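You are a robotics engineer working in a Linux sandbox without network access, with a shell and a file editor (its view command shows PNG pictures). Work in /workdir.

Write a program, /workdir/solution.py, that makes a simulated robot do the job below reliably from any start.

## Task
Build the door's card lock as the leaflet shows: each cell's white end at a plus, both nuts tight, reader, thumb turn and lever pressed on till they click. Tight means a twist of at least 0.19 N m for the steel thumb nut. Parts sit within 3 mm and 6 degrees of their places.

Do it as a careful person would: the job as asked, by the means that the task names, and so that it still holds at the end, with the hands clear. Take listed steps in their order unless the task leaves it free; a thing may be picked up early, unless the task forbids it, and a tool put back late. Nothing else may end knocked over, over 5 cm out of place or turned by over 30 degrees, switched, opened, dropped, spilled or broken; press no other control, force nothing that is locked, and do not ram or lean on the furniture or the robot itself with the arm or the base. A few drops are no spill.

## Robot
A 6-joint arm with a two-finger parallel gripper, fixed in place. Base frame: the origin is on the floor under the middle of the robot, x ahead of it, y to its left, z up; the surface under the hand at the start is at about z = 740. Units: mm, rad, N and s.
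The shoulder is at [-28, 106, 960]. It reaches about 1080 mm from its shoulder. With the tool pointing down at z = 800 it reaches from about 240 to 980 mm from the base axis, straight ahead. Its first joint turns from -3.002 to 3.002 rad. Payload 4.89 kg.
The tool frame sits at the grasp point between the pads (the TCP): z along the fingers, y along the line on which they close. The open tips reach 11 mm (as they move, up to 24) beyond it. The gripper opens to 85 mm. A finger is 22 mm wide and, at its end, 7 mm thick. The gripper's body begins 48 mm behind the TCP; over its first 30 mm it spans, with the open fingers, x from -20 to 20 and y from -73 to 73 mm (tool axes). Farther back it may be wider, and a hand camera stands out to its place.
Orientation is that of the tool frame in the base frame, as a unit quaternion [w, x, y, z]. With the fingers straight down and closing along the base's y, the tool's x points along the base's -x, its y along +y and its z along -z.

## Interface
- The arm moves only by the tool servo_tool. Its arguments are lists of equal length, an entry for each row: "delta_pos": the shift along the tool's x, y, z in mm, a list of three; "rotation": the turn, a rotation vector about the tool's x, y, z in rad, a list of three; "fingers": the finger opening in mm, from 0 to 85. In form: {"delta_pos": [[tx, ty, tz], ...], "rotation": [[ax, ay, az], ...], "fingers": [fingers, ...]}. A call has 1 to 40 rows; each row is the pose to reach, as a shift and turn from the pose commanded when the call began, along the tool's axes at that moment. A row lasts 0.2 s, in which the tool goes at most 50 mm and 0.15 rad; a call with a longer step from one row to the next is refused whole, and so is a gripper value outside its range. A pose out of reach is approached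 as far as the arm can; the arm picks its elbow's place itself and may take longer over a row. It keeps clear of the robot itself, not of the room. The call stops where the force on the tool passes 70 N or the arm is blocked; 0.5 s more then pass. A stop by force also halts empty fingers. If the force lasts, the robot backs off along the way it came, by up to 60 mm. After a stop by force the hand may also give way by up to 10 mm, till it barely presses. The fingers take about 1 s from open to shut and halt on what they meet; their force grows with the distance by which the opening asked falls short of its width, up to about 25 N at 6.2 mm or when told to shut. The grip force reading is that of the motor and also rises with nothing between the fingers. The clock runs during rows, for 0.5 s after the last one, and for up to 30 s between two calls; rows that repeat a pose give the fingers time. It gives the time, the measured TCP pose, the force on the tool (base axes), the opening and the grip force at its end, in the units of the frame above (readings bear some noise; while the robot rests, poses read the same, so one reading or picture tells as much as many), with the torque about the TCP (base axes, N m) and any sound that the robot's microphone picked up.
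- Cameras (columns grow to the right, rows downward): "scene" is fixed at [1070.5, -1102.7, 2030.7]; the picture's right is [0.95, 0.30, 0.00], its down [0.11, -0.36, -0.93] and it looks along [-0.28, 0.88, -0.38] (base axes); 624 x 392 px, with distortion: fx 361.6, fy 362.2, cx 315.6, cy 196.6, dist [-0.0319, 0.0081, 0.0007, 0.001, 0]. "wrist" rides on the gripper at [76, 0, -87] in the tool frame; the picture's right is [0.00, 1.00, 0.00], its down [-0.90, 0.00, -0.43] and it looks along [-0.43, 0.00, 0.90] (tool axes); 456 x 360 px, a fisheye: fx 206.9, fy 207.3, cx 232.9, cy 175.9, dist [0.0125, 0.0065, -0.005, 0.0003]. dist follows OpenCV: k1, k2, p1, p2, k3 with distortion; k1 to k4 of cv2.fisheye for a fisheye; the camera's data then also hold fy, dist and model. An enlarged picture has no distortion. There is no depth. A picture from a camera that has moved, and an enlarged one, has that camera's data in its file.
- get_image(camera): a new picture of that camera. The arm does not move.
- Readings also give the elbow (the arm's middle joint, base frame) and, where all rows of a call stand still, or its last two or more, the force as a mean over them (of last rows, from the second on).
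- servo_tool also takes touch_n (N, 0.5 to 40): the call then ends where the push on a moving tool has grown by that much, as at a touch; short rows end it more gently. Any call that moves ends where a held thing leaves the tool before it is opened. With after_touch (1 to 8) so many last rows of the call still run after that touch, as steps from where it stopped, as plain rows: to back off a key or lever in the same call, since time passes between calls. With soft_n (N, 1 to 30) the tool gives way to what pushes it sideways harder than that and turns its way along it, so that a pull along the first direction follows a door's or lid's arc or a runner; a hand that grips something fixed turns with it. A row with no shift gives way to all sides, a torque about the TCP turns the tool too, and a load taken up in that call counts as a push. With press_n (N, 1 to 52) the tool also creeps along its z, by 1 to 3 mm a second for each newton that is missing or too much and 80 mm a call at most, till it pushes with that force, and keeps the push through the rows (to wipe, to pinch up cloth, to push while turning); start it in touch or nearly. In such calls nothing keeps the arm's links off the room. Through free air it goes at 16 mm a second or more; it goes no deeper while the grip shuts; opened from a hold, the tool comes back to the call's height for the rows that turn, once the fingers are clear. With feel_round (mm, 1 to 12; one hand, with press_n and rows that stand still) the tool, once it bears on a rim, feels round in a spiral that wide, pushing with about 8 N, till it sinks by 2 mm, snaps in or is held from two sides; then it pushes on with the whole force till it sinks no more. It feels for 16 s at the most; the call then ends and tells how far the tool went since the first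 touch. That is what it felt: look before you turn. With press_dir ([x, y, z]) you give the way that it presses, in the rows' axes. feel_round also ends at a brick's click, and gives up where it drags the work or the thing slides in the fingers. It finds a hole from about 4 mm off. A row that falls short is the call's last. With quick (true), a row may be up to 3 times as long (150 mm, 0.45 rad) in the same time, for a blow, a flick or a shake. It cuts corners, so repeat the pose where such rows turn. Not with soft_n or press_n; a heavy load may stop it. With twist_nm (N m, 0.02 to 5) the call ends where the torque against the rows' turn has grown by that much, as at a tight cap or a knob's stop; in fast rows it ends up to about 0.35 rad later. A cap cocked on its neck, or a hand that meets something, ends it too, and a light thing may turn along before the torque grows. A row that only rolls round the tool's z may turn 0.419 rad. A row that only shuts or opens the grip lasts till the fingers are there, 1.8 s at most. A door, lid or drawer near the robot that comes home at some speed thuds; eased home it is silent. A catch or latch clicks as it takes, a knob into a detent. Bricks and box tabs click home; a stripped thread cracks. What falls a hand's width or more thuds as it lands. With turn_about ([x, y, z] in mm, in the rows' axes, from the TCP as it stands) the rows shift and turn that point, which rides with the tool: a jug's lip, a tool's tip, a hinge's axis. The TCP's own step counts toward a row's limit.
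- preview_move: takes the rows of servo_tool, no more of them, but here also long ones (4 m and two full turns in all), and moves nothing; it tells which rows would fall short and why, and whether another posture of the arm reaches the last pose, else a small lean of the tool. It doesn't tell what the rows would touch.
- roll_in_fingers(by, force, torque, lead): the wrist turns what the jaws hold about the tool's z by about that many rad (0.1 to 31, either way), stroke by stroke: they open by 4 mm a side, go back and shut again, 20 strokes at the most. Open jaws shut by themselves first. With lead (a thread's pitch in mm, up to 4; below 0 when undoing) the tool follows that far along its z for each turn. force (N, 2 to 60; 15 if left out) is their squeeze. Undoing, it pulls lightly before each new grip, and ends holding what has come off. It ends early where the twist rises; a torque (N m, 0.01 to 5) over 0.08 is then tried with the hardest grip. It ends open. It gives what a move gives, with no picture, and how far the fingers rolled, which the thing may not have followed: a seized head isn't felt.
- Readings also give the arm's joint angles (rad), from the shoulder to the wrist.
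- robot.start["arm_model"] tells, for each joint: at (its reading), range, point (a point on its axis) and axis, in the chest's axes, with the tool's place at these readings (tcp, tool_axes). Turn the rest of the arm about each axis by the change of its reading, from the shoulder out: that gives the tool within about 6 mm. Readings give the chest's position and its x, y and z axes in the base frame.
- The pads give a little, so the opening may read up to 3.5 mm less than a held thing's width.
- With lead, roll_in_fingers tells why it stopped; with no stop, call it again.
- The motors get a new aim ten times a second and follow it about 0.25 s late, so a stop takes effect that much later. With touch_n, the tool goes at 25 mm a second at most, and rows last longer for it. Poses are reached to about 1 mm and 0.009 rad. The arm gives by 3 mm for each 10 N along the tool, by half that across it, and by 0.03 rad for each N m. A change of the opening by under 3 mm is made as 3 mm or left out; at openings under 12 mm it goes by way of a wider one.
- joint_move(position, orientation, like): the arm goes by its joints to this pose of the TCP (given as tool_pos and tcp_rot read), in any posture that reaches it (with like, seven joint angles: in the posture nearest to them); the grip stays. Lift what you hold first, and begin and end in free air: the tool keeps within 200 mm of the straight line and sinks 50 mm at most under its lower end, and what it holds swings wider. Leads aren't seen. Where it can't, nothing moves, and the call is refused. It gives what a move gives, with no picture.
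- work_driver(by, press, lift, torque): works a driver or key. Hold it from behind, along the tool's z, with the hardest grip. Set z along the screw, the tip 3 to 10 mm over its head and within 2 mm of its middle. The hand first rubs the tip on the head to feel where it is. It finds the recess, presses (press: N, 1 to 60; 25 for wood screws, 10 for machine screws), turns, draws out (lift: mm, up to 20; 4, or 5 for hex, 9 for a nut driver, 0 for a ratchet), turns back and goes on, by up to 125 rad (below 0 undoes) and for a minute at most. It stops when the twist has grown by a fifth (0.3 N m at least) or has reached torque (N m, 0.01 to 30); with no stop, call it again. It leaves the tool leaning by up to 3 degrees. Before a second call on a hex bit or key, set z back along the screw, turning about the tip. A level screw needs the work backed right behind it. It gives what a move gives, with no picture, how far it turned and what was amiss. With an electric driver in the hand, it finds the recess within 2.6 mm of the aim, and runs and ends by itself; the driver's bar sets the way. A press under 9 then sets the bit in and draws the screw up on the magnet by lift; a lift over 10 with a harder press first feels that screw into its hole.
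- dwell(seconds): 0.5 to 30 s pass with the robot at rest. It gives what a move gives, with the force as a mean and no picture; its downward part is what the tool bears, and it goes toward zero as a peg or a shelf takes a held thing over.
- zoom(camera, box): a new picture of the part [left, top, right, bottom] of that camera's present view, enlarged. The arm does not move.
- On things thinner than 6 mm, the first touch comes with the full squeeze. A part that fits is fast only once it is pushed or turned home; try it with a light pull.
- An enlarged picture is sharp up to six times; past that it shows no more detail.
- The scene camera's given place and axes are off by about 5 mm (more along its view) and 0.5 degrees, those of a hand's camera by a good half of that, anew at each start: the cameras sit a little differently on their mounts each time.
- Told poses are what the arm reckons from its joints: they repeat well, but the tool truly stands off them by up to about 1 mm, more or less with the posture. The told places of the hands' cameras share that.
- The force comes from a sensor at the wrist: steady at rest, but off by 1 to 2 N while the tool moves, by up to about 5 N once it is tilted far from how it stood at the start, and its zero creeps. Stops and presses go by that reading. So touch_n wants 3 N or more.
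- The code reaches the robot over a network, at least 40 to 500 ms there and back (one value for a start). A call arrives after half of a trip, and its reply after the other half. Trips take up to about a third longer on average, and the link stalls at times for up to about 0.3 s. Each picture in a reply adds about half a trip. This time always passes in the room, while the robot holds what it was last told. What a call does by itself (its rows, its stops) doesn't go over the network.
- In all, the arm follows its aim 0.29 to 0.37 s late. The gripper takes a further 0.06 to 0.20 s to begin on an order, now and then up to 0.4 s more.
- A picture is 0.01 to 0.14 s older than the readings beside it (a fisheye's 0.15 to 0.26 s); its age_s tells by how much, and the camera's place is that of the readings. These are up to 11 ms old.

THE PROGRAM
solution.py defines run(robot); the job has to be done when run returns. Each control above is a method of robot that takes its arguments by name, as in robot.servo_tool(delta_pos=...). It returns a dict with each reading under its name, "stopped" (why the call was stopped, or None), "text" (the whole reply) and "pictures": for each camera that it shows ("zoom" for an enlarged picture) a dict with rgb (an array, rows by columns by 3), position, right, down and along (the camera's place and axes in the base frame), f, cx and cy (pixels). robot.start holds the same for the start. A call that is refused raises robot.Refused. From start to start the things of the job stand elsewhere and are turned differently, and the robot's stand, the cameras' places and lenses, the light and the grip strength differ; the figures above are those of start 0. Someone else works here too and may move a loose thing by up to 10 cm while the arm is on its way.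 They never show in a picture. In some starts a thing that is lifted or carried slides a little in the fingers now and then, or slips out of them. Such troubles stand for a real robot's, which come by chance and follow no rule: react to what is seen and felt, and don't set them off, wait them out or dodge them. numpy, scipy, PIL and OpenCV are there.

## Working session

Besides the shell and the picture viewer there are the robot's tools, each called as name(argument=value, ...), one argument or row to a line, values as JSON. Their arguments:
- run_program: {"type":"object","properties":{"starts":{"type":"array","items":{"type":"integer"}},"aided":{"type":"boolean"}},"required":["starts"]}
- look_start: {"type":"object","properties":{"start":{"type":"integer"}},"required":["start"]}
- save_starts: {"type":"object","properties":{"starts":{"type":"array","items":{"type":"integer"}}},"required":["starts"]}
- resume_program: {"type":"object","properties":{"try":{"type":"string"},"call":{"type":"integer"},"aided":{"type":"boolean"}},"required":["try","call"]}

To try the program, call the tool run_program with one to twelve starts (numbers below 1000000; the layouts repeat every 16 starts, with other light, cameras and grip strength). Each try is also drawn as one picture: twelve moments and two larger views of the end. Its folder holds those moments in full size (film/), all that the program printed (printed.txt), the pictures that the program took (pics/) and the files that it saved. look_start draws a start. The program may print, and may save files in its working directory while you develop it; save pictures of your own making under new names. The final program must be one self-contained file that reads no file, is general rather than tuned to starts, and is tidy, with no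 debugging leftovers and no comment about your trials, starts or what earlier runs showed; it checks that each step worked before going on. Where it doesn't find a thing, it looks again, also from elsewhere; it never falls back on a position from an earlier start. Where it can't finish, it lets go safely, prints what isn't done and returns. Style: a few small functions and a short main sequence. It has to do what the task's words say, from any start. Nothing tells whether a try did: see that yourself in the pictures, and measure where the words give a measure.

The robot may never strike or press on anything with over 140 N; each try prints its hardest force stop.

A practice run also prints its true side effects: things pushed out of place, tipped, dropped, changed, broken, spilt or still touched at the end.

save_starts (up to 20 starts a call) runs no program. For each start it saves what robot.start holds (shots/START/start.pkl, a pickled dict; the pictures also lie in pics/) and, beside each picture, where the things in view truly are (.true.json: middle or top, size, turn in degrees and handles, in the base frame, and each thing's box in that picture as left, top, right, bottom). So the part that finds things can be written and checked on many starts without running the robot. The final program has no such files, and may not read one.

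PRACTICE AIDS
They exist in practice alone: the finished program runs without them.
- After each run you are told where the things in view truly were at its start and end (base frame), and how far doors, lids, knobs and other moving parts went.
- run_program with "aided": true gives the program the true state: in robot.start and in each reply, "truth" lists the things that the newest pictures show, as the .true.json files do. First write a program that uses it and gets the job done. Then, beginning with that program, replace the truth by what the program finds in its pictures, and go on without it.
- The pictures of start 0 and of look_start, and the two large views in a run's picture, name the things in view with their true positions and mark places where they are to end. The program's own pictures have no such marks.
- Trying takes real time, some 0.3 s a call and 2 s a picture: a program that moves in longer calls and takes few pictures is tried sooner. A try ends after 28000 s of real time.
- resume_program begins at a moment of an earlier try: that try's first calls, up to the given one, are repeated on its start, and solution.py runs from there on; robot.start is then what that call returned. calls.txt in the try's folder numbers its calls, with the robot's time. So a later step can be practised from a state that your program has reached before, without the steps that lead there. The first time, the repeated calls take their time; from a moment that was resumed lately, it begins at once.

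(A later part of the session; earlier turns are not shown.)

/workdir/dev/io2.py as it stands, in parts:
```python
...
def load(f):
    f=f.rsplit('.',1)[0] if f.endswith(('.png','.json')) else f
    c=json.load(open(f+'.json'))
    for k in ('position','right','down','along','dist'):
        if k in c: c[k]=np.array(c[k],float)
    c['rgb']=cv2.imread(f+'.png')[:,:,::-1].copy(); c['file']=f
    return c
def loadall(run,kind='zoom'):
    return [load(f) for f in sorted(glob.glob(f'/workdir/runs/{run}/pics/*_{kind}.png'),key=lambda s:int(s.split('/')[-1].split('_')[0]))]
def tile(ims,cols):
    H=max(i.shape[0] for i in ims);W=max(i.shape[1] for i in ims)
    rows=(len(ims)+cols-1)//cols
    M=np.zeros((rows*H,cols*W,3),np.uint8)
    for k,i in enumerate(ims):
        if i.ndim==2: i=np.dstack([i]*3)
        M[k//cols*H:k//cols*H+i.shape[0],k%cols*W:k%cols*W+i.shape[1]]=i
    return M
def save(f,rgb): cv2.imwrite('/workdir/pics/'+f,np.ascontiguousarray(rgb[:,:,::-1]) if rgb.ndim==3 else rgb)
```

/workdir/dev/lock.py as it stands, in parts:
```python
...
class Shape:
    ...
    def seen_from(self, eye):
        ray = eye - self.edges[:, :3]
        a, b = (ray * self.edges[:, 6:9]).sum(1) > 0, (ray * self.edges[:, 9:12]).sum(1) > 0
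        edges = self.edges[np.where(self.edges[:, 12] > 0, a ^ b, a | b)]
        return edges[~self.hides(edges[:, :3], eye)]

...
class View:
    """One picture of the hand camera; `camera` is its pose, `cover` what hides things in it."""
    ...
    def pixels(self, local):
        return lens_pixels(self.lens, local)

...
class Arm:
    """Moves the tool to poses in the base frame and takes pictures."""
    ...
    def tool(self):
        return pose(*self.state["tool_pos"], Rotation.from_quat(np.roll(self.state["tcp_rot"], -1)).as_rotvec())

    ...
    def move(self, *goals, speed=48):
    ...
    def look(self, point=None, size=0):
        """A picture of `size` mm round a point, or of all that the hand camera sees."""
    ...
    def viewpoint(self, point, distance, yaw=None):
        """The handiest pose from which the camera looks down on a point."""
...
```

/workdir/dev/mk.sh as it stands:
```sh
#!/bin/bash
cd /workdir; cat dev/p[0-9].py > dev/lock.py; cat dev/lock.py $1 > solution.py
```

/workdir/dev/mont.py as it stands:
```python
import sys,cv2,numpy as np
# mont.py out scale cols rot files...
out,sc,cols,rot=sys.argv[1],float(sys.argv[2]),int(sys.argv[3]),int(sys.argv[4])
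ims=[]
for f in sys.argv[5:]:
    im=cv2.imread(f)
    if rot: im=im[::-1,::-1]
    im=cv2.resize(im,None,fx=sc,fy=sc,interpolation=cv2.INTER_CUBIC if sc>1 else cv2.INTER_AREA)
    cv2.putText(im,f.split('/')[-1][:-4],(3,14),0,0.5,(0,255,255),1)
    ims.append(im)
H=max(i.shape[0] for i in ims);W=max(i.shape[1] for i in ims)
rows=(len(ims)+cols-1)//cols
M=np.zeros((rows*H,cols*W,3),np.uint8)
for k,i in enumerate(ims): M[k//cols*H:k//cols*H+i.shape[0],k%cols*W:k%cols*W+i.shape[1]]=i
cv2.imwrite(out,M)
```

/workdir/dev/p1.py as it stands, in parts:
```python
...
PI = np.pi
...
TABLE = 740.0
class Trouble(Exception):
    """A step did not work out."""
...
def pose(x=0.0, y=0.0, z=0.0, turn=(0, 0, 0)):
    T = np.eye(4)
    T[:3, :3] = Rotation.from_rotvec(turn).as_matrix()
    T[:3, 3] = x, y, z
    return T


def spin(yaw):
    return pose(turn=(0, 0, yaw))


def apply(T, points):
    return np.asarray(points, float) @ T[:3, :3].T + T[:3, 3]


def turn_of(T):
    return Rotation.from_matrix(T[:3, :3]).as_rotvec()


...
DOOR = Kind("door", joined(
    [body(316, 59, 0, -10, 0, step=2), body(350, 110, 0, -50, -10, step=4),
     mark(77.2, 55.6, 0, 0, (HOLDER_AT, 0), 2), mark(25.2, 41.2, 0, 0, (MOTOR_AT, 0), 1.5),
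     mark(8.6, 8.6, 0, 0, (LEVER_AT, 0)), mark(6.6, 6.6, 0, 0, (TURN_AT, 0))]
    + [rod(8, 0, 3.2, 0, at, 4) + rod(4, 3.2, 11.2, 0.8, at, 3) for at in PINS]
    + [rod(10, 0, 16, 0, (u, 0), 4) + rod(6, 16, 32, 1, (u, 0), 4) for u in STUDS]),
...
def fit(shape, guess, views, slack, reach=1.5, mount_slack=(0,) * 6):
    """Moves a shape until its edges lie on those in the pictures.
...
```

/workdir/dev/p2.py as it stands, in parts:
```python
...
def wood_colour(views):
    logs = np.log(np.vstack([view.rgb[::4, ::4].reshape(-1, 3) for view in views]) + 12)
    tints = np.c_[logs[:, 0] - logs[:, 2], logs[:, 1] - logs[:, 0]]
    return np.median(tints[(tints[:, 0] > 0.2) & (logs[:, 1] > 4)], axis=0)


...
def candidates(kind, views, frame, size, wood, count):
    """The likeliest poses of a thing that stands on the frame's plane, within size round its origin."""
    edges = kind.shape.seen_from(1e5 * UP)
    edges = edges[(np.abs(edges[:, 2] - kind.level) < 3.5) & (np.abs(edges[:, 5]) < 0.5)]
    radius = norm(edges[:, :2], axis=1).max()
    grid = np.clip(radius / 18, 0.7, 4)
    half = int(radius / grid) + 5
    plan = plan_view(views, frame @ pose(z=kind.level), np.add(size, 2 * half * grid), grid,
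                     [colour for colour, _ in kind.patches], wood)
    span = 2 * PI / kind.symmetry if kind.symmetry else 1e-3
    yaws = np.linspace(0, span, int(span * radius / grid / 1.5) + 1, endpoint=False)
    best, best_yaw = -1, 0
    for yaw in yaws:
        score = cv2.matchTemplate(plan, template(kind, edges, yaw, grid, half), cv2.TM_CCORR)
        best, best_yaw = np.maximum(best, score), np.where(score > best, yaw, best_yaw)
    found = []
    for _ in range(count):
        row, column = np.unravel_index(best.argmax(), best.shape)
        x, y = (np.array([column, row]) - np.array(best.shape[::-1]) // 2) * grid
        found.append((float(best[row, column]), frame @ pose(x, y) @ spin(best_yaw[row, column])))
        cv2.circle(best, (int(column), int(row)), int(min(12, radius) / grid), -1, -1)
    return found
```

```bash
cd /workdir && sed -i 's/grid = np.clip(radius \/ 18, 0.7, 4)/grid = max(radius \/ 22, 0.7)/' dev/p2.py && cat > dev/e1.py <<'EOF'


def find_door(arm):
    heading = np.arctan2(*(arm.tool[:3, 3] - arm.AXIS)[1::-1])
    for swing in (0, 0.6, -0.6, 1.3, -1.3, 2, -2):
        middle = pose(*arm.AXIS) @ spin(heading + swing) @ pose(620, 0, TABLE + 50)
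        arm.move(arm.viewpoint(middle[:3, 3], 400, heading + swing))
        view = arm.look()
        wood = wood_colour([view])
        for sc, guess in candidates(DOOR, [view], middle, (700, 1000), wood, 3):
            close = arm.look(guess[:3, 3], 400)
            door, support, _ = max((fit(DOOR.shape, guess @ spin(way), [close], (8, 8, 2, 0.005, 0.005, 0.05), 10)
                                    for way in (0, PI)), key=lambda f: f[1])
            print("door", swing, round(sc, 2), round(support, 2), door[:3, 3].round(1), round(np.degrees(turn_of(door)[2]), 1))
            if support > 0.4:
                return door, wood
    raise Trouble("the door was not found")


def run(robot):
    import pickle
    truth = {}
    class Spy:
        start = robot.start
        def __getattr__(self, name):
            def call(**k):
                r = getattr(robot, name)(**k)
                for t in r.get("truth", []):
                    truth[(t["name"], tuple(np.round(t.get("middle", t.get("top", [0]))))) ] = t
                return r
            return call
    arm = Arm(Spy())
    door, wood = find_door(arm)
    facing = turn_of(door)[2] + PI / 2
    views = []
    for turn in (0, PI / 2, -PI / 2):
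        arm.move(arm.viewpoint(door[:3, 3], 350, facing + turn))
        views += [arm.look(apply(door, [u, 0, 0]), 200) for u in (-85, 85)]
    door, support, mount = fit(DOOR.shape, door, views, (3, 3, 2, 0.003, 0.003, 0.02), 3, (2, 2, 2, 0.008, 0.008, 0.008))
    arm.mount_error = mount
    print("calib", round(support, 2), door[:3, 3].round(1), turn_of(door).round(4), mount[:3, 3].round(2), (1000 * turn_of(mount)).round(1))
    for u, v in [(-420, 90), (-420, -210), (-140, -210), (-140, 60), (140, 60), (140, -210), (420, -210), (420, 90)]:
        point = apply(door, [u, v, -50])
        arm.move(arm.viewpoint(point, 420, facing))
        arm.look(point, 340)
    pickle.dump(dict(door=door, mount=mount, wood=wood, truth=truth), open("data.pkl", "wb"))
EOF
dev/mk.sh dev/e1.py && python - <<'EOF'
import json,glob
f=glob.glob('/workdir/shots/7/pics/*wrist*.true.json')[0]
d=json.load(open(f)); print(str(d)[:900])
EOF
```

```text
{'time_s': 0.0, 'things': [{'name': 'long spindle', 'centre': [694.0, -336.0, 783.0], 'size': [8.0, 8.0, 75.0], 'yaw': -81.0, 'tilt': 0, 'foot_top_z': [746.0, 821.0], 'box': [50, 187, 65, 202]}, {'name': 'short spindle', 'centre': [701.0, -379.0, 777.0], 'size': [6.0, 6.0, 62.0], 'yaw': -81.0, 'tilt': 0, 'foot_top_z': [746.0, 808.0], 'box': [45, 190, 56, 200]}, {'name': 'spring cassette', 'centre': [530.0, -405.0, 746.0], 'size': [42.0, 42.0, 12.0], 'yaw': 114.0, 'tilt': 0, 'foot_top_z': [740.0, 752.0], 'box': [32, 122, 46, 141]}, {'name': 'clutch motor', 'centre': [533.0, -283.0, 750.0], 'size': [24.0, 40.0, 20.0], 'yaw': 72.0, 'tilt': 0, 'foot_top_z': [740.0, 760.0], 'box': [58, 117, 73, 139]}, {'name': 'circuit board', 'centre': [508.0, 255.0, 746.0], 'size': [40.0, 52.0, 12.0], 'yaw': -172.0, 'tilt': 0, 'foot_top_z': [740.0, 751.0], 'box': [283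, 92, 310, 117]}, {'name': 'cell holder'
```

```bash
cd /workdir && python - <<'EOF'
s=open('dev/e1.py').read()
s=s.replace('truth[(t["name"], tuple(np.round(t.get("middle", t.get("top", [0]))))) ] = t','truth[(t["name"], str(t.get("centre")))] = t')
open('dev/e1.py','w').write(s)
EOF
dev/mk.sh dev/e1.py
```

```text
(no output)
```

run_program(
  starts=[0,1],
  aided=true,
)

```text
start 0: the program ran to its end; ended at 59 s after 31 calls; force stops 0; side effects: none; picture: runs/011_start0/film.png
truly, at the start (base frame, mm): long spindle middle [839.0, 435.0, 783.0], turned -40.0 degrees; short spindle middle [872.0, 408.0, 777.0], turned -40.0 degrees; spring cassette middle [783.0, 263.0, 746.0], turned -88.0 degrees; clutch motor middle [646.0, 400.0, 750.0], turned -65.0 degrees; circuit board middle [236.0, 605.0, 746.0], turned -135.0 degrees; cell holder middle [282.0, 666.0, 745.0], turned 112.0 degrees; green cell middle [358.0, 904.0, 747.0], turned 16.0 degrees; green cell middle [354.0, 809.0, 747.0], turned 123.0 degrees; green cell middle [570.0, 846.0, 747.0], turned 82.0 degrees; green cell middle [502.0, 734.0, 750.0], turned 111.0 degrees; lock cover middle [437.0, 435.0, 754.0], turned -43.0 degrees; nylon bush middle [497.0, 591.0, 744.0], turned 138.0 degrees; steel thumb nut middle [438.0, 693.0, 747.0], turned -41.0 degrees; steel thumb nut middle [506.0, 524.0, 747.0], turned -12.0 degrees; card reader middle [698.0, 182.0, 747.0], turned -118.0 degrees; thumb turn middle [544.0, 440.0, 754.0], turned 69.0 degrees
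truly, at the end (base frame, mm): long spindle middle [839.0, 435.0, 783.0], turned -40.0 degrees; short spindle middle [872.0, 408.0, 777.0], turned -40.0 degrees; spring cassette middle [783.0, 263.0, 746.0], turned -88.0 degrees; clutch motor middle [646.0, 400.0, 750.0], turned -65.0 degrees; circuit board middle [236.0, 605.0, 746.0], turned -135.0 degrees; cell holder middle [282.0, 666.0, 745.0], turned 112.0 degrees; green cell middle [570.0, 846.0, 747.0], turned 82.0 degrees; lock cover middle [437.0, 435.0, 754.0], turned -43.0 degrees; card reader middle [698.0, 182.0, 747.0], turned -118.0 degrees; thumb turn middle [544.0, 440.0, 754.0], turned 69.0 degrees; lever handle middle [875.0, 339.0, 791.0], turned -40.0 degrees; conditioner bottle middle [1022.0, 244.0, 804.0], turned -37.0 degrees; spindle block middle [848.0, 375.0, 767.0], turned -40.0 degrees; body wash bottle middle [930.0, 166.0, 804.0], turned -44.0 degrees; lotion bottle middle [1029.0, 145.0, 804.0], turned -51.0 degrees; leaflet middle [819.0, 691.0, 873.0], turned -42.0 degrees
door 0 0.66 0.89 [640.3 584.7 793.1] -45.0
calib 0.96 [640.3 581.7 794. ] [ 3.50e-03  5.00e-04 -7.84e-01] [ 0.71  0.94 -0.91] [ 6.2 -3.4 -1.7]

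start 1: the program ran to its end; ended at 79 s after 34 calls; force stops 0; side effects: none; picture: runs/011_start1/film.png
truly, at the start (base frame, mm): spring cassette middle [981.0, -301.0, 746.0], turned -25.0 degrees; clutch motor middle [595.0, -348.0, 750.0], turned -160.0 degrees; circuit board middle [618.0, 245.0, 746.0], turned 126.0 degrees; cell holder middle [747.0, 248.0, 745.0], turned -137.0 degrees; green cell middle [1075.0, 277.0, 747.0], turned -175.0 degrees; lock cover middle [636.0, -83.0, 754.0], turned -94.0 degrees; card reader middle [687.0, -332.0, 747.0], turned -126.0 degrees; thumb turn middle [735.0, -79.0, 754.0], turned -95.0 degrees; lever handle middle [832.0, -292.0, 791.0], turned -97.0 degrees
truly, at the end (base frame, mm): long spindle middle [893.0, -210.0, 783.0], turned -97.0 degrees; spring cassette middle [981.0, -301.0, 746.0], turned -25.0 degrees; clutch motor middle [595.0, -348.0, 750.0], turned -160.0 degrees; circuit board middle [618.0, 245.0, 746.0], turned 126.0 degrees; cell holder middle [747.0, 248.0, 745.0], turned -137.0 degrees; green cell middle [951.0, 381.0, 747.0], turned -80.0 degrees; green cell middle [931.0, 261.0, 747.0], turned -95.0 degrees; green cell middle [1075.0, 277.0, 747.0], turned -175.0 degrees; green cell middle [952.0, 165.0, 747.0], turned -70.0 degrees; lock cover middle [636.0, -83.0, 754.0], turned -94.0 degrees; nylon bush middle [941.0, -75.0, 744.0], turned 49.0 degrees; steel thumb nut middle [775.0, 156.0, 747.0], turned 119.0 degrees; steel thumb nut middle [719.0, 31.0, 747.0], turned -166.0 degrees; card reader middle [687.0, -332.0, 747.0], turned -126.0 degrees; thumb turn middle [735.0, -79.0, 754.0], turned -95.0 degrees; lever handle middle [832.0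, -292.0, 791.0], turned -97.0 degrees
door 0 0.64 0.55 [860.6 -11.7 785.4] 90.1
calib 0.1 [860.8 -12.3 785.3] [0.0029 0.002  1.576 ] [-0.51 -1.03 -0.66] [-4.9  5.3  3.4]
```

```bash
cd /workdir && ls runs/011_start1 runs/011_start1/pics | head -60 && python - <<'EOF'
import pickle
for s in (0,1):
    d=pickle.load(open(f'runs/011_start{s}/data.pkl','rb'))
    print(sorted({k[0] for k in d['truth']}))
    for k,t in d['truth'].items():
        if any(w in k[0] for w in ('door','leaflet','block','rest')): print({a:b for a,b in t.items() if a!='box'})
EOF
python dev/mont.py pics/m.png 0.55 6 1 $(ls runs/011_start1/pics/*.png | grep -v scene | sort -t/ -k4 -n)
```

```text
runs/011_start1:
calls.txt
data.pkl
film
film.png
pics
printed.txt
solution.py

runs/011_start1/pics:
000_scene.json
000_scene.png
000_wrist.json
000_wrist.png
002_wrist.json
002_wrist.png
003_zoom.json
003_zoom.png
008_zoom.json
008_zoom.png
009_zoom.json
009_zoom.png
012_zoom.json
012_zoom.png
013_zoom.json
013_zoom.png
017_zoom.json
017_zoom.png
018_zoom.json
018_zoom.png
024_zoom.json
024_zoom.png
027_zoom.json
027_zoom.png
029_zoom.json
029_zoom.png
032_zoom.json
032_zoom.png
038_zoom.json
038_zoom.png
041_zoom.json
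041_zoom.png
043_zoom.json
043_zoom.png
046_zoom.json
046_zoom.png
['card reader', 'cell holder', 'circuit board', 'clutch motor', 'green cell', 'lock cover', 'long spindle', 'nylon bush', 'short spindle', 'spring cassette', 'steel thumb nut', 'thumb turn']
['black name tab', 'blue name tab', 'body wash bottle', 'card reader', 'cell holder', 'cell rest', 'circuit board', 'clutch motor', 'conditioner bottle', 'green cell', 'green name tab', 'leaflet', 'lever handle', 'lock cover', 'long spindle', 'lotion bottle', 'nylon bush', 'short spindle', 'spindle block', 'spring cassette', 'steel thumb nut', 'tab block', 'thumb turn', 'zero button']
{'name': 'tab block', 'centre': [685.0, -585.0, 747.0], 'size': [72.0, 120.0, 14.0], 'yaw': -90.0, 'tilt': 0, 'foot_top_z': [740.0, 754.0]}
{'name': 'leaflet', 'centre': [1082.0, -9.0, 873.0], 'size': [420.0, 193.0, 265.0], 'yaw': -89.0, 'tilt': 0, 'foot_top_z': [740.0, 1005.0]}
{'name': 'spindle block', 'centre': [847.0, -250.0, 767.0], 'size': [124.0, 142.0, 55.0], 'yaw': -97.0, 'tilt': 0, 'foot_top_z': [740.0, 795.0]}
{'name': 'cell rest', 'centre': [862.0, 311.0, 744.0], 'size': [136.0, 60.0, 9.0], 'yaw': -103.0, 'tilt': 0, 'foot_top_z': [740.0, 749.0]}
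```

View /workdir/pics/m.png

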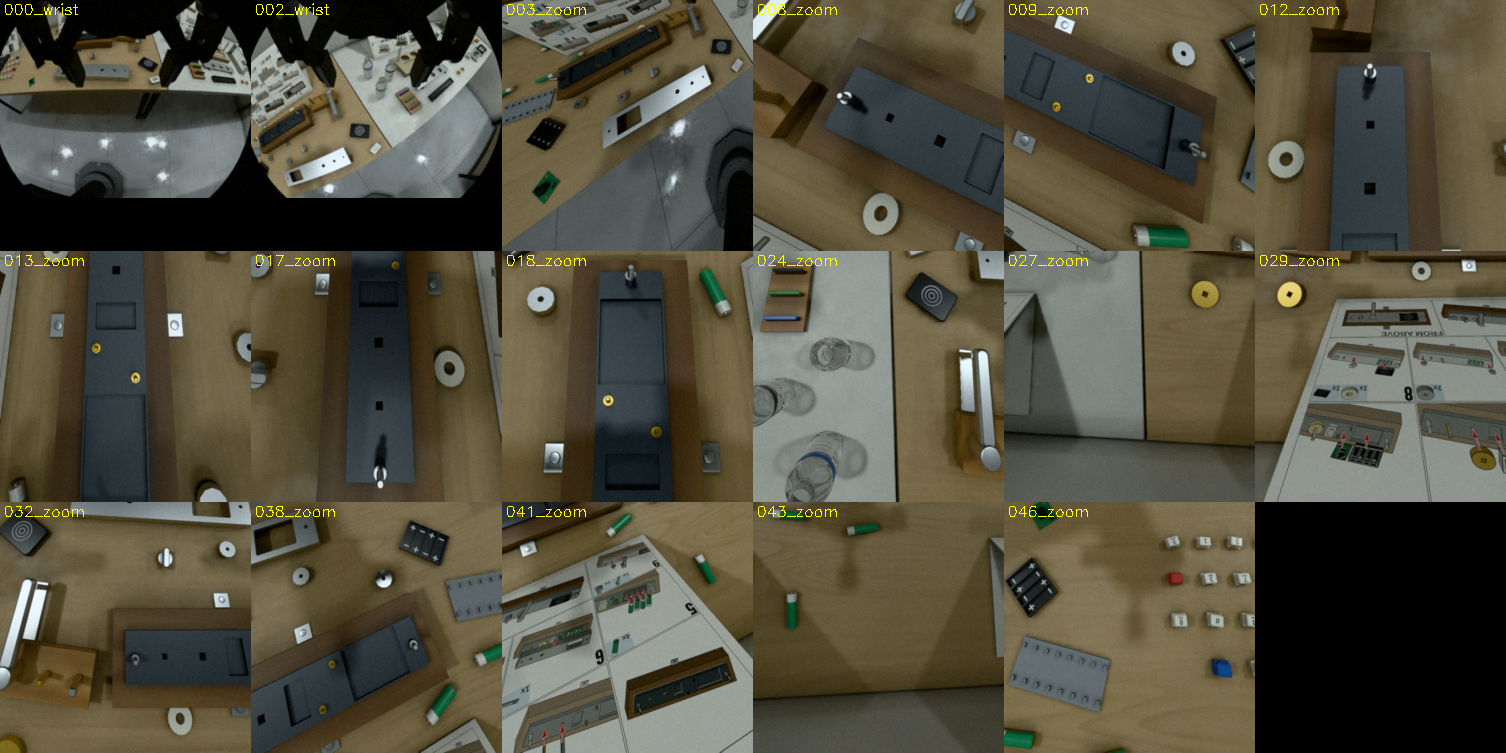

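```bash
cd /workdir && python - <<'EOF'
s=open('dev/e1.py').read()
a=s.index("        for sc, guess in"); b=s.index("    raise Trouble")
s=s[:a]+'''        for sc, guess in candidates(DOOR, [view], middle, (700, 1000), wood, 2):
            arm.move(arm.viewpoint(guess[:3, 3], 400))
            close = [arm.look(guess[:3, 3], 440)]
            guess = candidates(DOOR, close, guess, (120, 120), wood, 1)[0][1]
            door, support, _ = max((fit(DOOR.shape, guess @ spin(way), close, (8, 8, 4, 0.005, 0.005, 0.05), 8)
                                    for way in (0, PI)), key=lambda f: f[1])
            print("door", swing, round(sc, 2), round(support, 2), door[:3, 3].round(1), round(np.degrees(turn_of(door)[2]), 1))
            if support > 0.6:
                return door, wood
'''+s[b:]
s=s.replace('views += [arm.look(apply(door, [u, 0, 0]), 200) for u in (-85, 85)]','views += [arm.look(apply(door, [u, 0, 0]), 200) for u in (-85, 85)]')
s=s.replace("(3, 3, 2, 0.003, 0.003, 0.02), 3,","(3, 3, 4, 0.003, 0.003, 0.02), 5,")
open('dev/e1.py','w').write(s)
s=open('dev/p2.py').read()
s=s.replace("int(min(12, radius) / grid), -1, -1)","int(max(min(12, radius), radius / 3) / grid), -1, -1)")
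open('dev/p2.py','w').write(s)
EOF
dev/mk.sh dev/e1.py
```

```text
(no output)
```

run_program(
  starts=[1,2,3,4,5,6,7,8],
  aided=true,
)

```text
start 1: the program ran to its end; ended at 66 s after 30 calls; force stops 0; side effects: none; picture: runs/012_start1/film.png
truly, at the start (base frame, mm): spring cassette middle [981.0, -301.0, 746.0], turned -25.0 degrees; clutch motor middle [595.0, -348.0, 750.0], turned -160.0 degrees; circuit board middle [618.0, 245.0, 746.0], turned 126.0 degrees; cell holder middle [747.0, 248.0, 745.0], turned -137.0 degrees; green cell middle [1075.0, 277.0, 747.0], turned -175.0 degrees; lock cover middle [636.0, -83.0, 754.0], turned -94.0 degrees; card reader middle [687.0, -332.0, 747.0], turned -126.0 degrees; thumb turn middle [735.0, -79.0, 754.0], turned -95.0 degrees; lever handle middle [832.0, -292.0, 791.0], turned -97.0 degrees
truly, at the end (base frame, mm): long spindle middle [893.0, -210.0, 783.0], turned -97.0 degrees; spring cassette middle [981.0, -301.0, 746.0], turned -25.0 degrees; clutch motor middle [595.0, -348.0, 750.0], turned -160.0 degrees; circuit board middle [618.0, 245.0, 746.0], turned 126.0 degrees; cell holder middle [747.0, 248.0, 745.0], turned -137.0 degrees; green cell middle [952.0, 165.0, 747.0], turned -70.0 degrees; lock cover middle [636.0, -83.0, 754.0], turned -94.0 degrees; nylon bush middle [941.0, -75.0, 744.0], turned 49.0 degrees; steel thumb nut middle [775.0, 156.0, 747.0], turned 119.0 degrees; card reader middle [687.0, -332.0, 747.0], turned -126.0 degrees; thumb turn middle [735.0, -79.0, 754.0], turned -95.0 degrees; lever handle middle [832.0, -292.0, 791.0], turned -97.0 degrees; spindle block middle [847.0, -250.0, 767.0], turned -97.0 degrees;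 conditioner bottle middle [895.0, -500.0, 804.0], turned -82.0 degrees; body wash bottle middle [775.0, -490.0, 804.0], turned -89.0 degrees; lotion bottle middle [830.0, -575.0, 804.0], turned -96.0 degrees
door 0 0.64 0.82 [864.3  16.2 786.1] -90.0
calib 0.9 [864.7  11.8 787.6] [ 2.6000e-03 -1.1000e-03 -1.5732e+00] [-1.36  4.28 -0.14] [-1.9  1.5  4.1]

start 2: the program ran to its end; ended at 59 s after 31 calls; force stops 0; side effects: none; picture: runs/012_start2/film.png
truly, at the start (base frame, mm): spring cassette middle [649.0, 207.0, 746.0], turned -5.0 degrees; clutch motor middle [987.0, 373.0, 750.0], turned 24.0 degrees; circuit board middle [341.0, 695.0, 746.0], turned 122.0 degrees; cell holder middle [421.0, 528.0, 745.0], turned 118.0 degrees; green cell middle [494.0, 600.0, 747.0], turned -26.0 degrees; green cell middle [564.0, 682.0, 747.0], turned -141.0 degrees; lock cover middle [479.0, 332.0, 754.0], turned -46.0 degrees; nylon bush middle [740.0, 227.0, 744.0], turned -11.0 degrees; steel thumb nut middle [460.0, 446.0, 747.0], turned 150.0 degrees; steel thumb nut middle [581.0, 436.0, 747.0], turned -99.0 degrees; card reader middle [776.0, 121.0, 747.0], turned 14.0 degrees; thumb turn middle [638.0, 329.0, 754.0], turned 69.0 degrees; lever handle middle [898.0, 252.0, 791.0], turned -43.0 degrees; zero button middle [202.0, 682.0, 751.0], turned -32.0 degrees; red service button middle [244.0, 725.0, 751.0], turned -43.0 degrees; one button middle [163.0, 721.0, 751.0], turned -49.0 degrees
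truly, at the end (base frame, mm): long spindle middle [867.0, 350.0, 783.0], turned -43.0 degrees; short spindle middle [899.0, 321.0, 777.0], turned -43.0 degrees; spring cassette middle [649.0, 207.0, 746.0], turned -5.0 degrees; clutch motor middle [987.0, 373.0, 750.0], turned 24.0 degrees; cell holder middle [421.0, 528.0, 745.0], turned 118.0 degrees; lock cover middle [479.0, 332.0, 754.0], turned -46.0 degrees; nylon bush middle [740.0, 227.0, 744.0], turned -11.0 degrees; card reader middle [776.0, 121.0, 747.0], turned 14.0 degrees; thumb turn middle [638.0, 329.0, 754.0], turned 69.0 degrees; lever handle middle [898.0, 252.0, 791.0], turned -43.0 degrees; conditioner bottle middle [1057.0, 138.0, 804.0], turned -37.0 degrees; spindle block middle [873.0, 289.0, 767.0], turned -43.0 degrees; body wash bottle middle [965.0, 60.0, 804.0], turned -44.0 degrees; lotion bottle middle [1064.0, 39.0, 804.0], turned -51.0 degrees; blue name tab middle [997.0, -42.0, 759.0], turned -45.0 degrees
door 0 0.65 0.79 [678.8 474.8 788. ] -45.0
calib 0.94 [677.3 478.3 789.1] [ 8.00e-04 -5.00e-04 -7.85e-01] [ 1.13  2.68 -0.54] [-2.9  1.3 -0.8]

start 3: the program ran to its end; ended at 83 s after 42 calls; force stops 0; side effects: none; picture: runs/012_start3/film.png
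truly, at the start (base frame, mm): spring cassette middle [739.0, 221.0, 746.0], turned -10.0 degrees; clutch motor middle [654.0, 351.0, 750.0], turned -84.0 degrees; circuit board middle [365.0, 439.0, 746.0], turned 141.0 degrees; cell holder middle [392.0, 569.0, 745.0], turned 14.0 degrees; green cell middle [421.0, 667.0, 747.0], turned 97.0 degrees; lock cover middle [543.0, 332.0, 754.0], turned -43.0 degrees; nylon bush middle [412.0, 348.0, 744.0], turned 69.0 degrees; steel thumb nut middle [509.0, 500.0, 747.0], turned -139.0 degrees; steel thumb nut middle [559.0, 461.0, 747.0], turned -104.0 degrees; card reader middle [684.0, 142.0, 747.0], turned 42.0 degrees; thumb turn middle [701.0, 291.0, 754.0], turned 50.0 degrees; lever handle middle [937.0, 245.0, 791.0], turned -47.0 degrees; zero button middle [202.0, 682.0, 751.0], turned -32.0 degrees; one button middle [163.0, 721.0, 751.0], turned -49.0 degrees; red service button middle [244.0, 725.0, 751.0], turned -43.0 degrees; five button middle [124.0, 760.0, 751.0], turned -55.0 degrees
truly, at the end (base frame, mm): long spindle middle [913.0, 345.0, 783.0], turned -47.0 degrees; short spindle middle [943.0, 314.0, 777.0], turned -47.0 degrees; spring cassette middle [739.0, 221.0, 746.0], turned -10.0 degrees; clutch motor middle [654.0, 351.0, 750.0], turned -84.0 degrees; circuit board middle [365.0, 439.0, 746.0], turned 141.0 degrees; lock cover middle [543.0, 332.0, 754.0], turned -43.0 degrees; nylon bush middle [412.0, 348.0, 744.0], turned 69.0 degrees; card reader middle [684.0, 142.0, 747.0], turned 42.0 degrees; thumb turn middle [701.0, 291.0, 754.0], turned 50.0 degrees; lever handle middle [937.0, 245.0, 791.0], turned -47.0 degrees; spindle block middle [914.0, 284.0, 767.0],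 turned -47.0 degrees; conditioner bottle middle [1057.0, 138.0, 804.0], turned -37.0 degrees; body wash bottle middle [965.0, 60.0, 804.0], turned -44.0 degrees; lotion bottle middle [1064.0, 39.0, 804.0], turned -51.0 degrees; blue name tab middle [997.0, -42.0, 759.0], turned -45.0 degrees
door 0 0.42 0.27 [548.1 601.  793.2] -46.1
door 0 0.39 0.21 [547.6 323.2 791.9] 137.5
door 0.6 0.41 0.13 [-20.3 572.9 791.7] -56.3
door 0.6 0.36 0.14 [ 16.4 534.7 787.4] -52.5
door -0.6 0.66 0.79 [675.4 470.  789.7] -45.0
calib 0.92 [676.  474.5 788.8] [-0.0008 -0.0024 -0.7863] [-0.31  4.06  2.42] [ 0.2 -2.1  1.2]

start 4: the program ran to its end; ended at 62 s after 31 calls; force stops 0; side effects: none; picture: runs/012_start4/film.png
truly, at the start (base frame, mm): long spindle middle [875.0, 405.0, 783.0], turned -38.0 degrees; spring cassette middle [623.0, 446.0, 746.0], turned 161.0 degrees; clutch motor middle [799.0, 259.0, 750.0], turned -82.0 degrees; circuit board middle [381.0, 574.0, 746.0], turned 116.0 degrees; cell holder middle [280.0, 631.0, 745.0], turned 136.0 degrees; green cell middle [422.0, 860.0, 747.0], turned 163.0 degrees; green cell middle [571.0, 874.0, 747.0], turned 148.0 degrees; green cell middle [494.0, 685.0, 751.0], turned 156.0 degrees; green cell middle [526.0, 770.0, 747.0], turned -114.0 degrees; lock cover middle [532.0, 412.0, 754.0], turned -44.0 degrees; nylon bush middle [545.0, 281.0, 744.0], turned -169.0 degrees; steel thumb nut middle [477.0, 569.0, 747.0], turned 51.0 degrees; steel thumb nut middle [518.0, 539.0, 747.0], turned 14.0 degrees; card reader middle [708.0, 199.0, 747.0], turned 49.0 degrees; thumb turn middle [722.0, 342.0, 754.0], turned 143.0 degrees; lever handle middle [913.0, 310.0, 791.0], turned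 -38.0 degrees
truly, at the end (base frame, mm): long spindle middle [875.0, 405.0, 783.0], turned -38.0 degrees; short spindle middle [909.0, 379.0, 777.0], turned -38.0 degrees; spring cassette middle [623.0, 446.0, 746.0], turned 161.0 degrees; clutch motor middle [799.0, 259.0, 750.0], turned -82.0 degrees; circuit board middle [381.0, 574.0, 746.0], turned 116.0 degrees; cell holder middle [280.0, 631.0, 745.0], turned 136.0 degrees; green cell middle [571.0, 874.0, 747.0], turned 148.0 degrees; lock cover middle [532.0, 412.0, 754.0], turned -44.0 degrees; nylon bush middle [545.0, 281.0, 744.0], turned -169.0 degrees; card reader middle [708.0, 199.0, 747.0], turned 49.0 degrees; thumb turn middle [722.0, 342.0, 754.0], turned 143.0 degrees; lever handle middle [913.0, 310.0, 791.0], turned -38.0 degrees; spindle block middle [885.0, 345.0, 767.0], turned -38.0 degrees; conditioner bottle middle [1057.0, 209.0, 804.0], turned -37.0 degrees; body wash bottle middle [965.0, 131.0, 804.0], turned -44.0 degrees; lotion bottle middle [1064.0, 110.0, 804.0], turned -51.0 degrees
door 0 0.68 0.8 [669.8 548.8 793.7] -44.8
calib 0.53 [670.5 547.3 795.4] [-5.000e-04  1.200e-03 -7.827e-01] [-0.43  1.68 -1.54] [0.5 2.5 1.8]

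start 5: the program ran to its end; ended at 118 s after 46 calls; force stops 0; side effects: none; picture: runs/012_start5/film.png
truly, at the start (base frame, mm): spring cassette middle [992.0, 403.0, 746.0], turned 98.0 degrees; clutch motor middle [692.0, 363.0, 750.0], turned 65.0 degrees; circuit board middle [472.0, 623.0, 746.0], turned 40.0 degrees; cell holder middle [581.0, 849.0, 745.0], turned 74.0 degrees; green cell middle [436.0, 903.0, 747.0], turned 139.0 degrees; green cell middle [385.0, 606.0, 747.0], turned -105.0 degrees; green cell middle [552.0, 701.0, 747.0], turned 56.0 degrees; lock cover middle [498.0, 404.0, 754.0], turned -45.0 degrees; nylon bush middle [799.0, 252.0, 744.0], turned -48.0 degrees; steel thumb nut middle [530.0, 549.0, 747.0], turned -90.0 degrees; card reader middle [736.0, 170.0, 747.0], turned 6.0 degrees; thumb turn middle [632.0, 395.0, 754.0], turned -89.0 degrees; lever handle middle [880.0, 323.0, 791.0], turned -41.0 degrees; zero button middle [202.0, 753.0, 751.0], turned -32.0 degrees; one button middle [163.0, 792.0, 751.0], turned -49.0 degrees; five button middle [124.0, 831.0, 751.0], turned -55.0 degrees
truly, at the end (base frame, mm): long spindle middle [845.0, 419.0, 783.0], turned -41.0 degrees; short spindle middle [878.0, 391.0, 777.0], turned -41.0 degrees; spring cassette middle [992.0, 403.0, 746.0], turned 98.0 degrees; clutch motor middle [692.0, 363.0, 750.0], turned 65.0 degrees; cell holder middle [581.0, 849.0, 745.0], turned 74.0 degrees; green cell middle [436.0, 903.0, 747.0], turned 139.0 degrees; green cell middle [472.0, 765.0, 751.0], turned 45.0 degrees; lock cover middle [498.0, 404.0, 754.0], turned -45.0 degrees; nylon bush middle [799.0, 252.0, 744.0], turned -48.0 degrees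; steel thumb nut middle [530.0, 549.0, 747.0], turned -90.0 degrees; steel thumb nut middle [673.0, 443.0, 747.0], turned 32.0 degrees; card reader middle [736.0, 170.0, 747.0], turned 6.0 degrees; thumb turn middle [632.0, 395.0, 754.0], turned -89.0 degrees; lever handle middle [880.0, 323.0, 791.0], turned -41.0 degrees; spindle block middle [853.0, 359.0, 767.0], turned -41.0 degrees; conditioner bottle middle [1057.0, 209.0, 804.0], turned -37.0 degrees
door 0 0.42 0.24 [495.4 398.5 783.7] 134.4
door 0 0.38 0.31 [555.  673.8 790.9] 133.8
door 0.6 0.38 0.17 [-48.7 573.6 790.7] 135.3
door 0.6 0.32 0.23 [ -9.4 528.1 791.8] -45.5
door -0.6 0.66 0.85 [676.7 547.  793.9] -45.1
calib 0.71 [675.6 545.4 795.7] [-0.0013  0.0045 -0.7828] [-0.69 -0.01 -2.33] [-3.2  7.5 -2.6]

start 6: the program ran to its end; ended at 56 s after 30 calls; force stops 0; side effects: none; picture: runs/012_start6/film.png
truly, at the start (base frame, mm): long spindle middle [202.0, -752.0, 783.0], turned -122.0 degrees; short spindle middle [180.0, -789.0, 777.0], turned -122.0 degrees; spring cassette middle [109.0, -682.0, 746.0], turned -108.0 degrees; clutch motor middle [251.0, -844.0, 750.0], turned -125.0 degrees; circuit board middle [517.0, -186.0, 746.0], turned -123.0 degrees; cell holder middle [440.0, -297.0, 745.0], turned -176.0 degrees; green cell middle [537.0, -417.0, 751.0], turned -45.0 degrees; lock cover middle [204.0, -414.0, 754.0], turned -128.0 degrees; nylon bush middle [477.0, -375.0, 744.0], turned -54.0 degrees; steel thumb nut middle [368.0, -393.0, 747.0], turned -158.0 degrees; steel thumb nut middle [282.0, -482.0, 747.0], turned 86.0 degrees; card reader middle [-24.0, -619.0, 747.0], turned 36.0 degrees; thumb turn middle [228.0, -542.0, 754.0], turned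 131.0 degrees; lever handle middle [112.0, -801.0, 791.0], turned -122.0 degrees; spindle block middle [144.0, -769.0, 767.0], turned -122.0 degrees; body wash bottle middle [-46.0, -859.0, 804.0], turned -134.0 degrees
truly, at the end (base frame, mm): long spindle middle [202.0, -752.0, 783.0], turned -122.0 degrees; short spindle middle [180.0, -789.0, 777.0], turned -122.0 degrees; spring cassette middle [109.0, -682.0, 746.0], turned -108.0 degrees; clutch motor middle [251.0, -844.0, 750.0], turned -125.0 degrees; circuit board middle [517.0, -186.0, 746.0], turned -123.0 degrees; cell holder middle [440.0, -297.0, 745.0], turned -176.0 degrees; lock cover middle [204.0, -414.0, 754.0], turned -128.0 degrees; nylon bush middle [477.0, -375.0, 744.0], turned -54.0 degrees; steel thumb nut middle [368.0, -393.0, 747.0], turned -158.0 degrees; steel thumb nut middle [282.0, -482.0, 747.0], turned 86.0 degrees; card reader middle [-24.0, -619.0, 747.0], turned 36.0 degrees; thumb turn middle [228.0, -542.0, 754.0], turned 131.0 degrees; lever handle middle [112.0, -801.0, 791.0], turned -122.0 degrees; spindle block middle [144.0, -769.0, 767.0], turned -122.0 degrees; conditioner bottle middle [32.0, -951.0, 804.0], turned -127.0 degrees; body wash bottle middle [-46.0, -859.0, 804.0], turned -134.0 degrees
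door 0 0.65 0.8 [ 374.  -569.3  787. ] -135.1
calib 0.91 [ 373.2 -569.   786.9] [ 2.5000e-03  1.4000e-03 -2.3552e+00] [-0.71 -1.51 -0.82] [-3.6  1.6 -2.5]

start 7: the program ran to its end; ended at 67 s after 30 calls; force stops 0; side effects: none; picture: runs/012_start7/film.png
truly, at the start (base frame, mm): long spindle middle [694.0, -336.0, 783.0], turned -81.0 degrees; short spindle middle [701.0, -379.0, 777.0], turned -81.0 degrees; spring cassette middle [530.0, -405.0, 746.0], turned 114.0 degrees; clutch motor middle [533.0, -283.0, 750.0], turned 72.0 degrees; circuit board middle [508.0, 255.0, 746.0], turned -172.0 degrees; cell holder middle [503.0, 151.0, 745.0], turned 75.0 degrees; green cell middle [651.0, 199.0, 747.0], turned -55.0 degrees; green cell middle [809.0, 199.0, 747.0], turned 26.0 degrees; green cell middle [714.0, 93.0, 747.0], turned -180.0 degrees; green cell middle [793.0, 77.0, 747.0], turned 131.0 degrees; lock cover middle [495.0, -71.0, 754.0], turned -88.0 degrees; nylon bush middle [584.0, 145.0, 744.0], turned -75.0 degrees; steel thumb nut middle [628.0, 72.0, 747.0], turned 137.0 degrees; steel thumb nut middle [600.0, -125.0, 747.0], turned -66.0 degrees; card reader middle [448.0, -413.0, 747.0], turned -87.0 degrees; thumb turn middle [611.0, -253.0, 754.0], turned 83.0 degrees
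truly, at the end (base frame, mm): long spindle middle [694.0, -336.0, 783.0], turned -81.0 degrees; short spindle middle [701.0, -379.0, 777.0], turned -81.0 degrees; spring cassette middle [530.0, -405.0, 746.0], turned 114.0 degrees; clutch motor middle [533.0, -283.0, 750.0], turned 72.0 degrees; circuit board middle [508.0, 255.0, 746.0], turned -172.0 degrees; cell holder middle [503.0, 151.0, 745.0], turned 75.0 degrees; green cell middle [809.0, 199.0, 747.0], turned 26.0 degrees; green cell middle [793.0, 77.0, 747.0], turned 131.0 degrees; lock cover middle [495.0, -71.0, 754.0], turned -88.0 degrees; steel thumb nut middle [600.0, -125.0, 747.0], turned -66.0 degrees; card reader middle [448.0, -413.0, 747.0], turned -87.0 degrees; thumb turn middle [611.0, -253.0, 754.0], turned 83.0 degrees; lever handle middle [657.0, -432.0, 791.0], turned -81.0 degrees; conditioner bottle middle [745.0, -600.0, 804.0], turned -82.0 degrees; spindle block middle [661.0, -387.0, 767.0], turned -81.0 degrees; body wash bottle middle [625.0, -590.0, 804.0], turned -89.0 degrees
door 0 0.64 0.81 [713.8 -92.  789.1] -89.9
calib 0.92 [714.2 -91.5 787.5] [-1.0000e-04 -1.8000e-03 -1.5748e+00] [-1.26  0.7   1.91] [2.3 1.5 6.8]

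start 8: the program ran to its end; ended at 57 s after 30 calls; force stops 0; side effects: none; picture: runs/012_start8/film.png
truly, at the start (base frame, mm): spring cassette middle [475.0, 406.0, 746.0], turned 87.0 degrees; clutch motor middle [658.0, 288.0, 750.0], turned -111.0 degrees; circuit board middle [219.0, 520.0, 746.0], turned -169.0 degrees; cell holder middle [340.0, 590.0, 745.0], turned 58.0 degrees; green cell middle [555.0, 807.0, 747.0], turned 73.0 degrees; green cell middle [434.0, 658.0, 751.0], turned 48.0 degrees; green cell middle [462.0, 633.0, 751.0], turned 48.0 degrees; lock cover middle [394.0, 355.0, 754.0], turned 137.0 degrees; nylon bush middle [396.0, 473.0, 744.0], turned 1.0 degrees; steel thumb nut middle [419.0, 571.0, 747.0], turned -75.0 degrees; steel thumb nut middle [454.0, 495.0, 747.0], turned 162.0 degrees; card reader middle [686.0, 93.0, 747.0], turned -141.0 degrees; thumb turn middle [548.0, 349.0, 754.0], turned -119.0 degrees; lever handle middle [810.0, 206.0, 791.0], turned -30.0 degrees; zero button middle [131.0, 682.0, 751.0], turned -32.0 degrees; one button middle [92.0, 721.0, 751.0], turned -49.0 degrees
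truly, at the end (base frame, mm): long spindle middle [758.0, 295.0, 783.0], turned -30.0 degrees; short spindle middle [796.0, 274.0, 777.0], turned -30.0 degrees; spring cassette middle [475.0, 406.0, 746.0], turned 87.0 degrees; clutch motor middle [658.0, 288.0, 750.0], turned -111.0 degrees; circuit board middle [219.0, 520.0, 746.0], turned -169.0 degrees; cell holder middle [340.0, 590.0, 745.0], turned 58.0 degrees; green cell middle [555.0, 807.0, 747.0], turned 73.0 degrees; green cell middle [556.0, 721.0, 747.0], turned 54.0 degrees; green cell middle [434.0, 658.0, 751.0], turned 48.0 degrees; green cell middle [462.0, 633.0, 751.0], turned 48.0 degrees; lock cover middle [394.0, 355.0, 754.0], turned 137.0 degrees; nylon bush middle [396.0, 473.0, 744.0], turned 1.0 degrees; steel thumb nut middle [454.0, 495.0, 747.0], turned 162.0 degrees; card reader middle [686.0, 93.0, 747.0], turned -141.0 degrees; lever handle middle [810.0, 206.0, 791.0], turned -30.0 degrees; spindle block middle [777.0, 237.0, 767.0], turned -30.0 degrees
door 0 0.52 0.79 [603.8 477.5 785.2] -45.1
calib 0.94 [603.4 477.4 785.4] [ 6.000e-04 -7.000e-04 -7.942e-01] [ 1.73 -0.88 -0.83] [-3.  -5.5  5.9]
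```

```bash
cd /workdir && cat > dev/t6.py <<'EOF'
import sys,time; sys.path.insert(0,'/workdir/dev')
from lock import *; from io2 import *
import pickle,json,glob
np.set_printoptions(precision=2,suppress=True,linewidth=200)
sizes={}
for s in range(16):
    for f in glob.glob(f'shots/{s}/pics/*.true.json'):
        for t in json.load(open(f))['things']:
            sizes.setdefault(t['name'],{}).setdefault(str(t['size']),set()).add(s)
for n,d in sizes.items():
    if len(d)>1: print(n,d)
def draw(view,shape,T,mount=np.eye(4),k=2):
    im=cv2.resize(view.rgb.astype(np.uint8),None,fx=k,fy=k,interpolation=cv2.INTER_CUBIC)
    to=inv(view.camera@mount)@T
    e=shape.seen_from(inv(to)[:3,3]); uv=view.pixels(apply(to,e[:,:3]))
    for x,y in (uv+.5)*k-.5:
        if 0<=x<im.shape[1]-1 and 0<=y<im.shape[0]-1: im[int(round(y)),int(round(x))]=(255,0,0)
    return im
ims=[]
for s in (4,5):
    run=f'012_start{s}'; d=pickle.load(open(f'runs/{run}/data.pkl','rb'))
    P=loadall(run)[-14:-8]
    for p in P[:2]:
        ims.append(draw(View(p,d['mount']),DOOR.shape,d['door'],k=2)[150:800])
save('m.png',tile(ims,2))
EOF
python dev/t6.py
```

```text
(no output)
```

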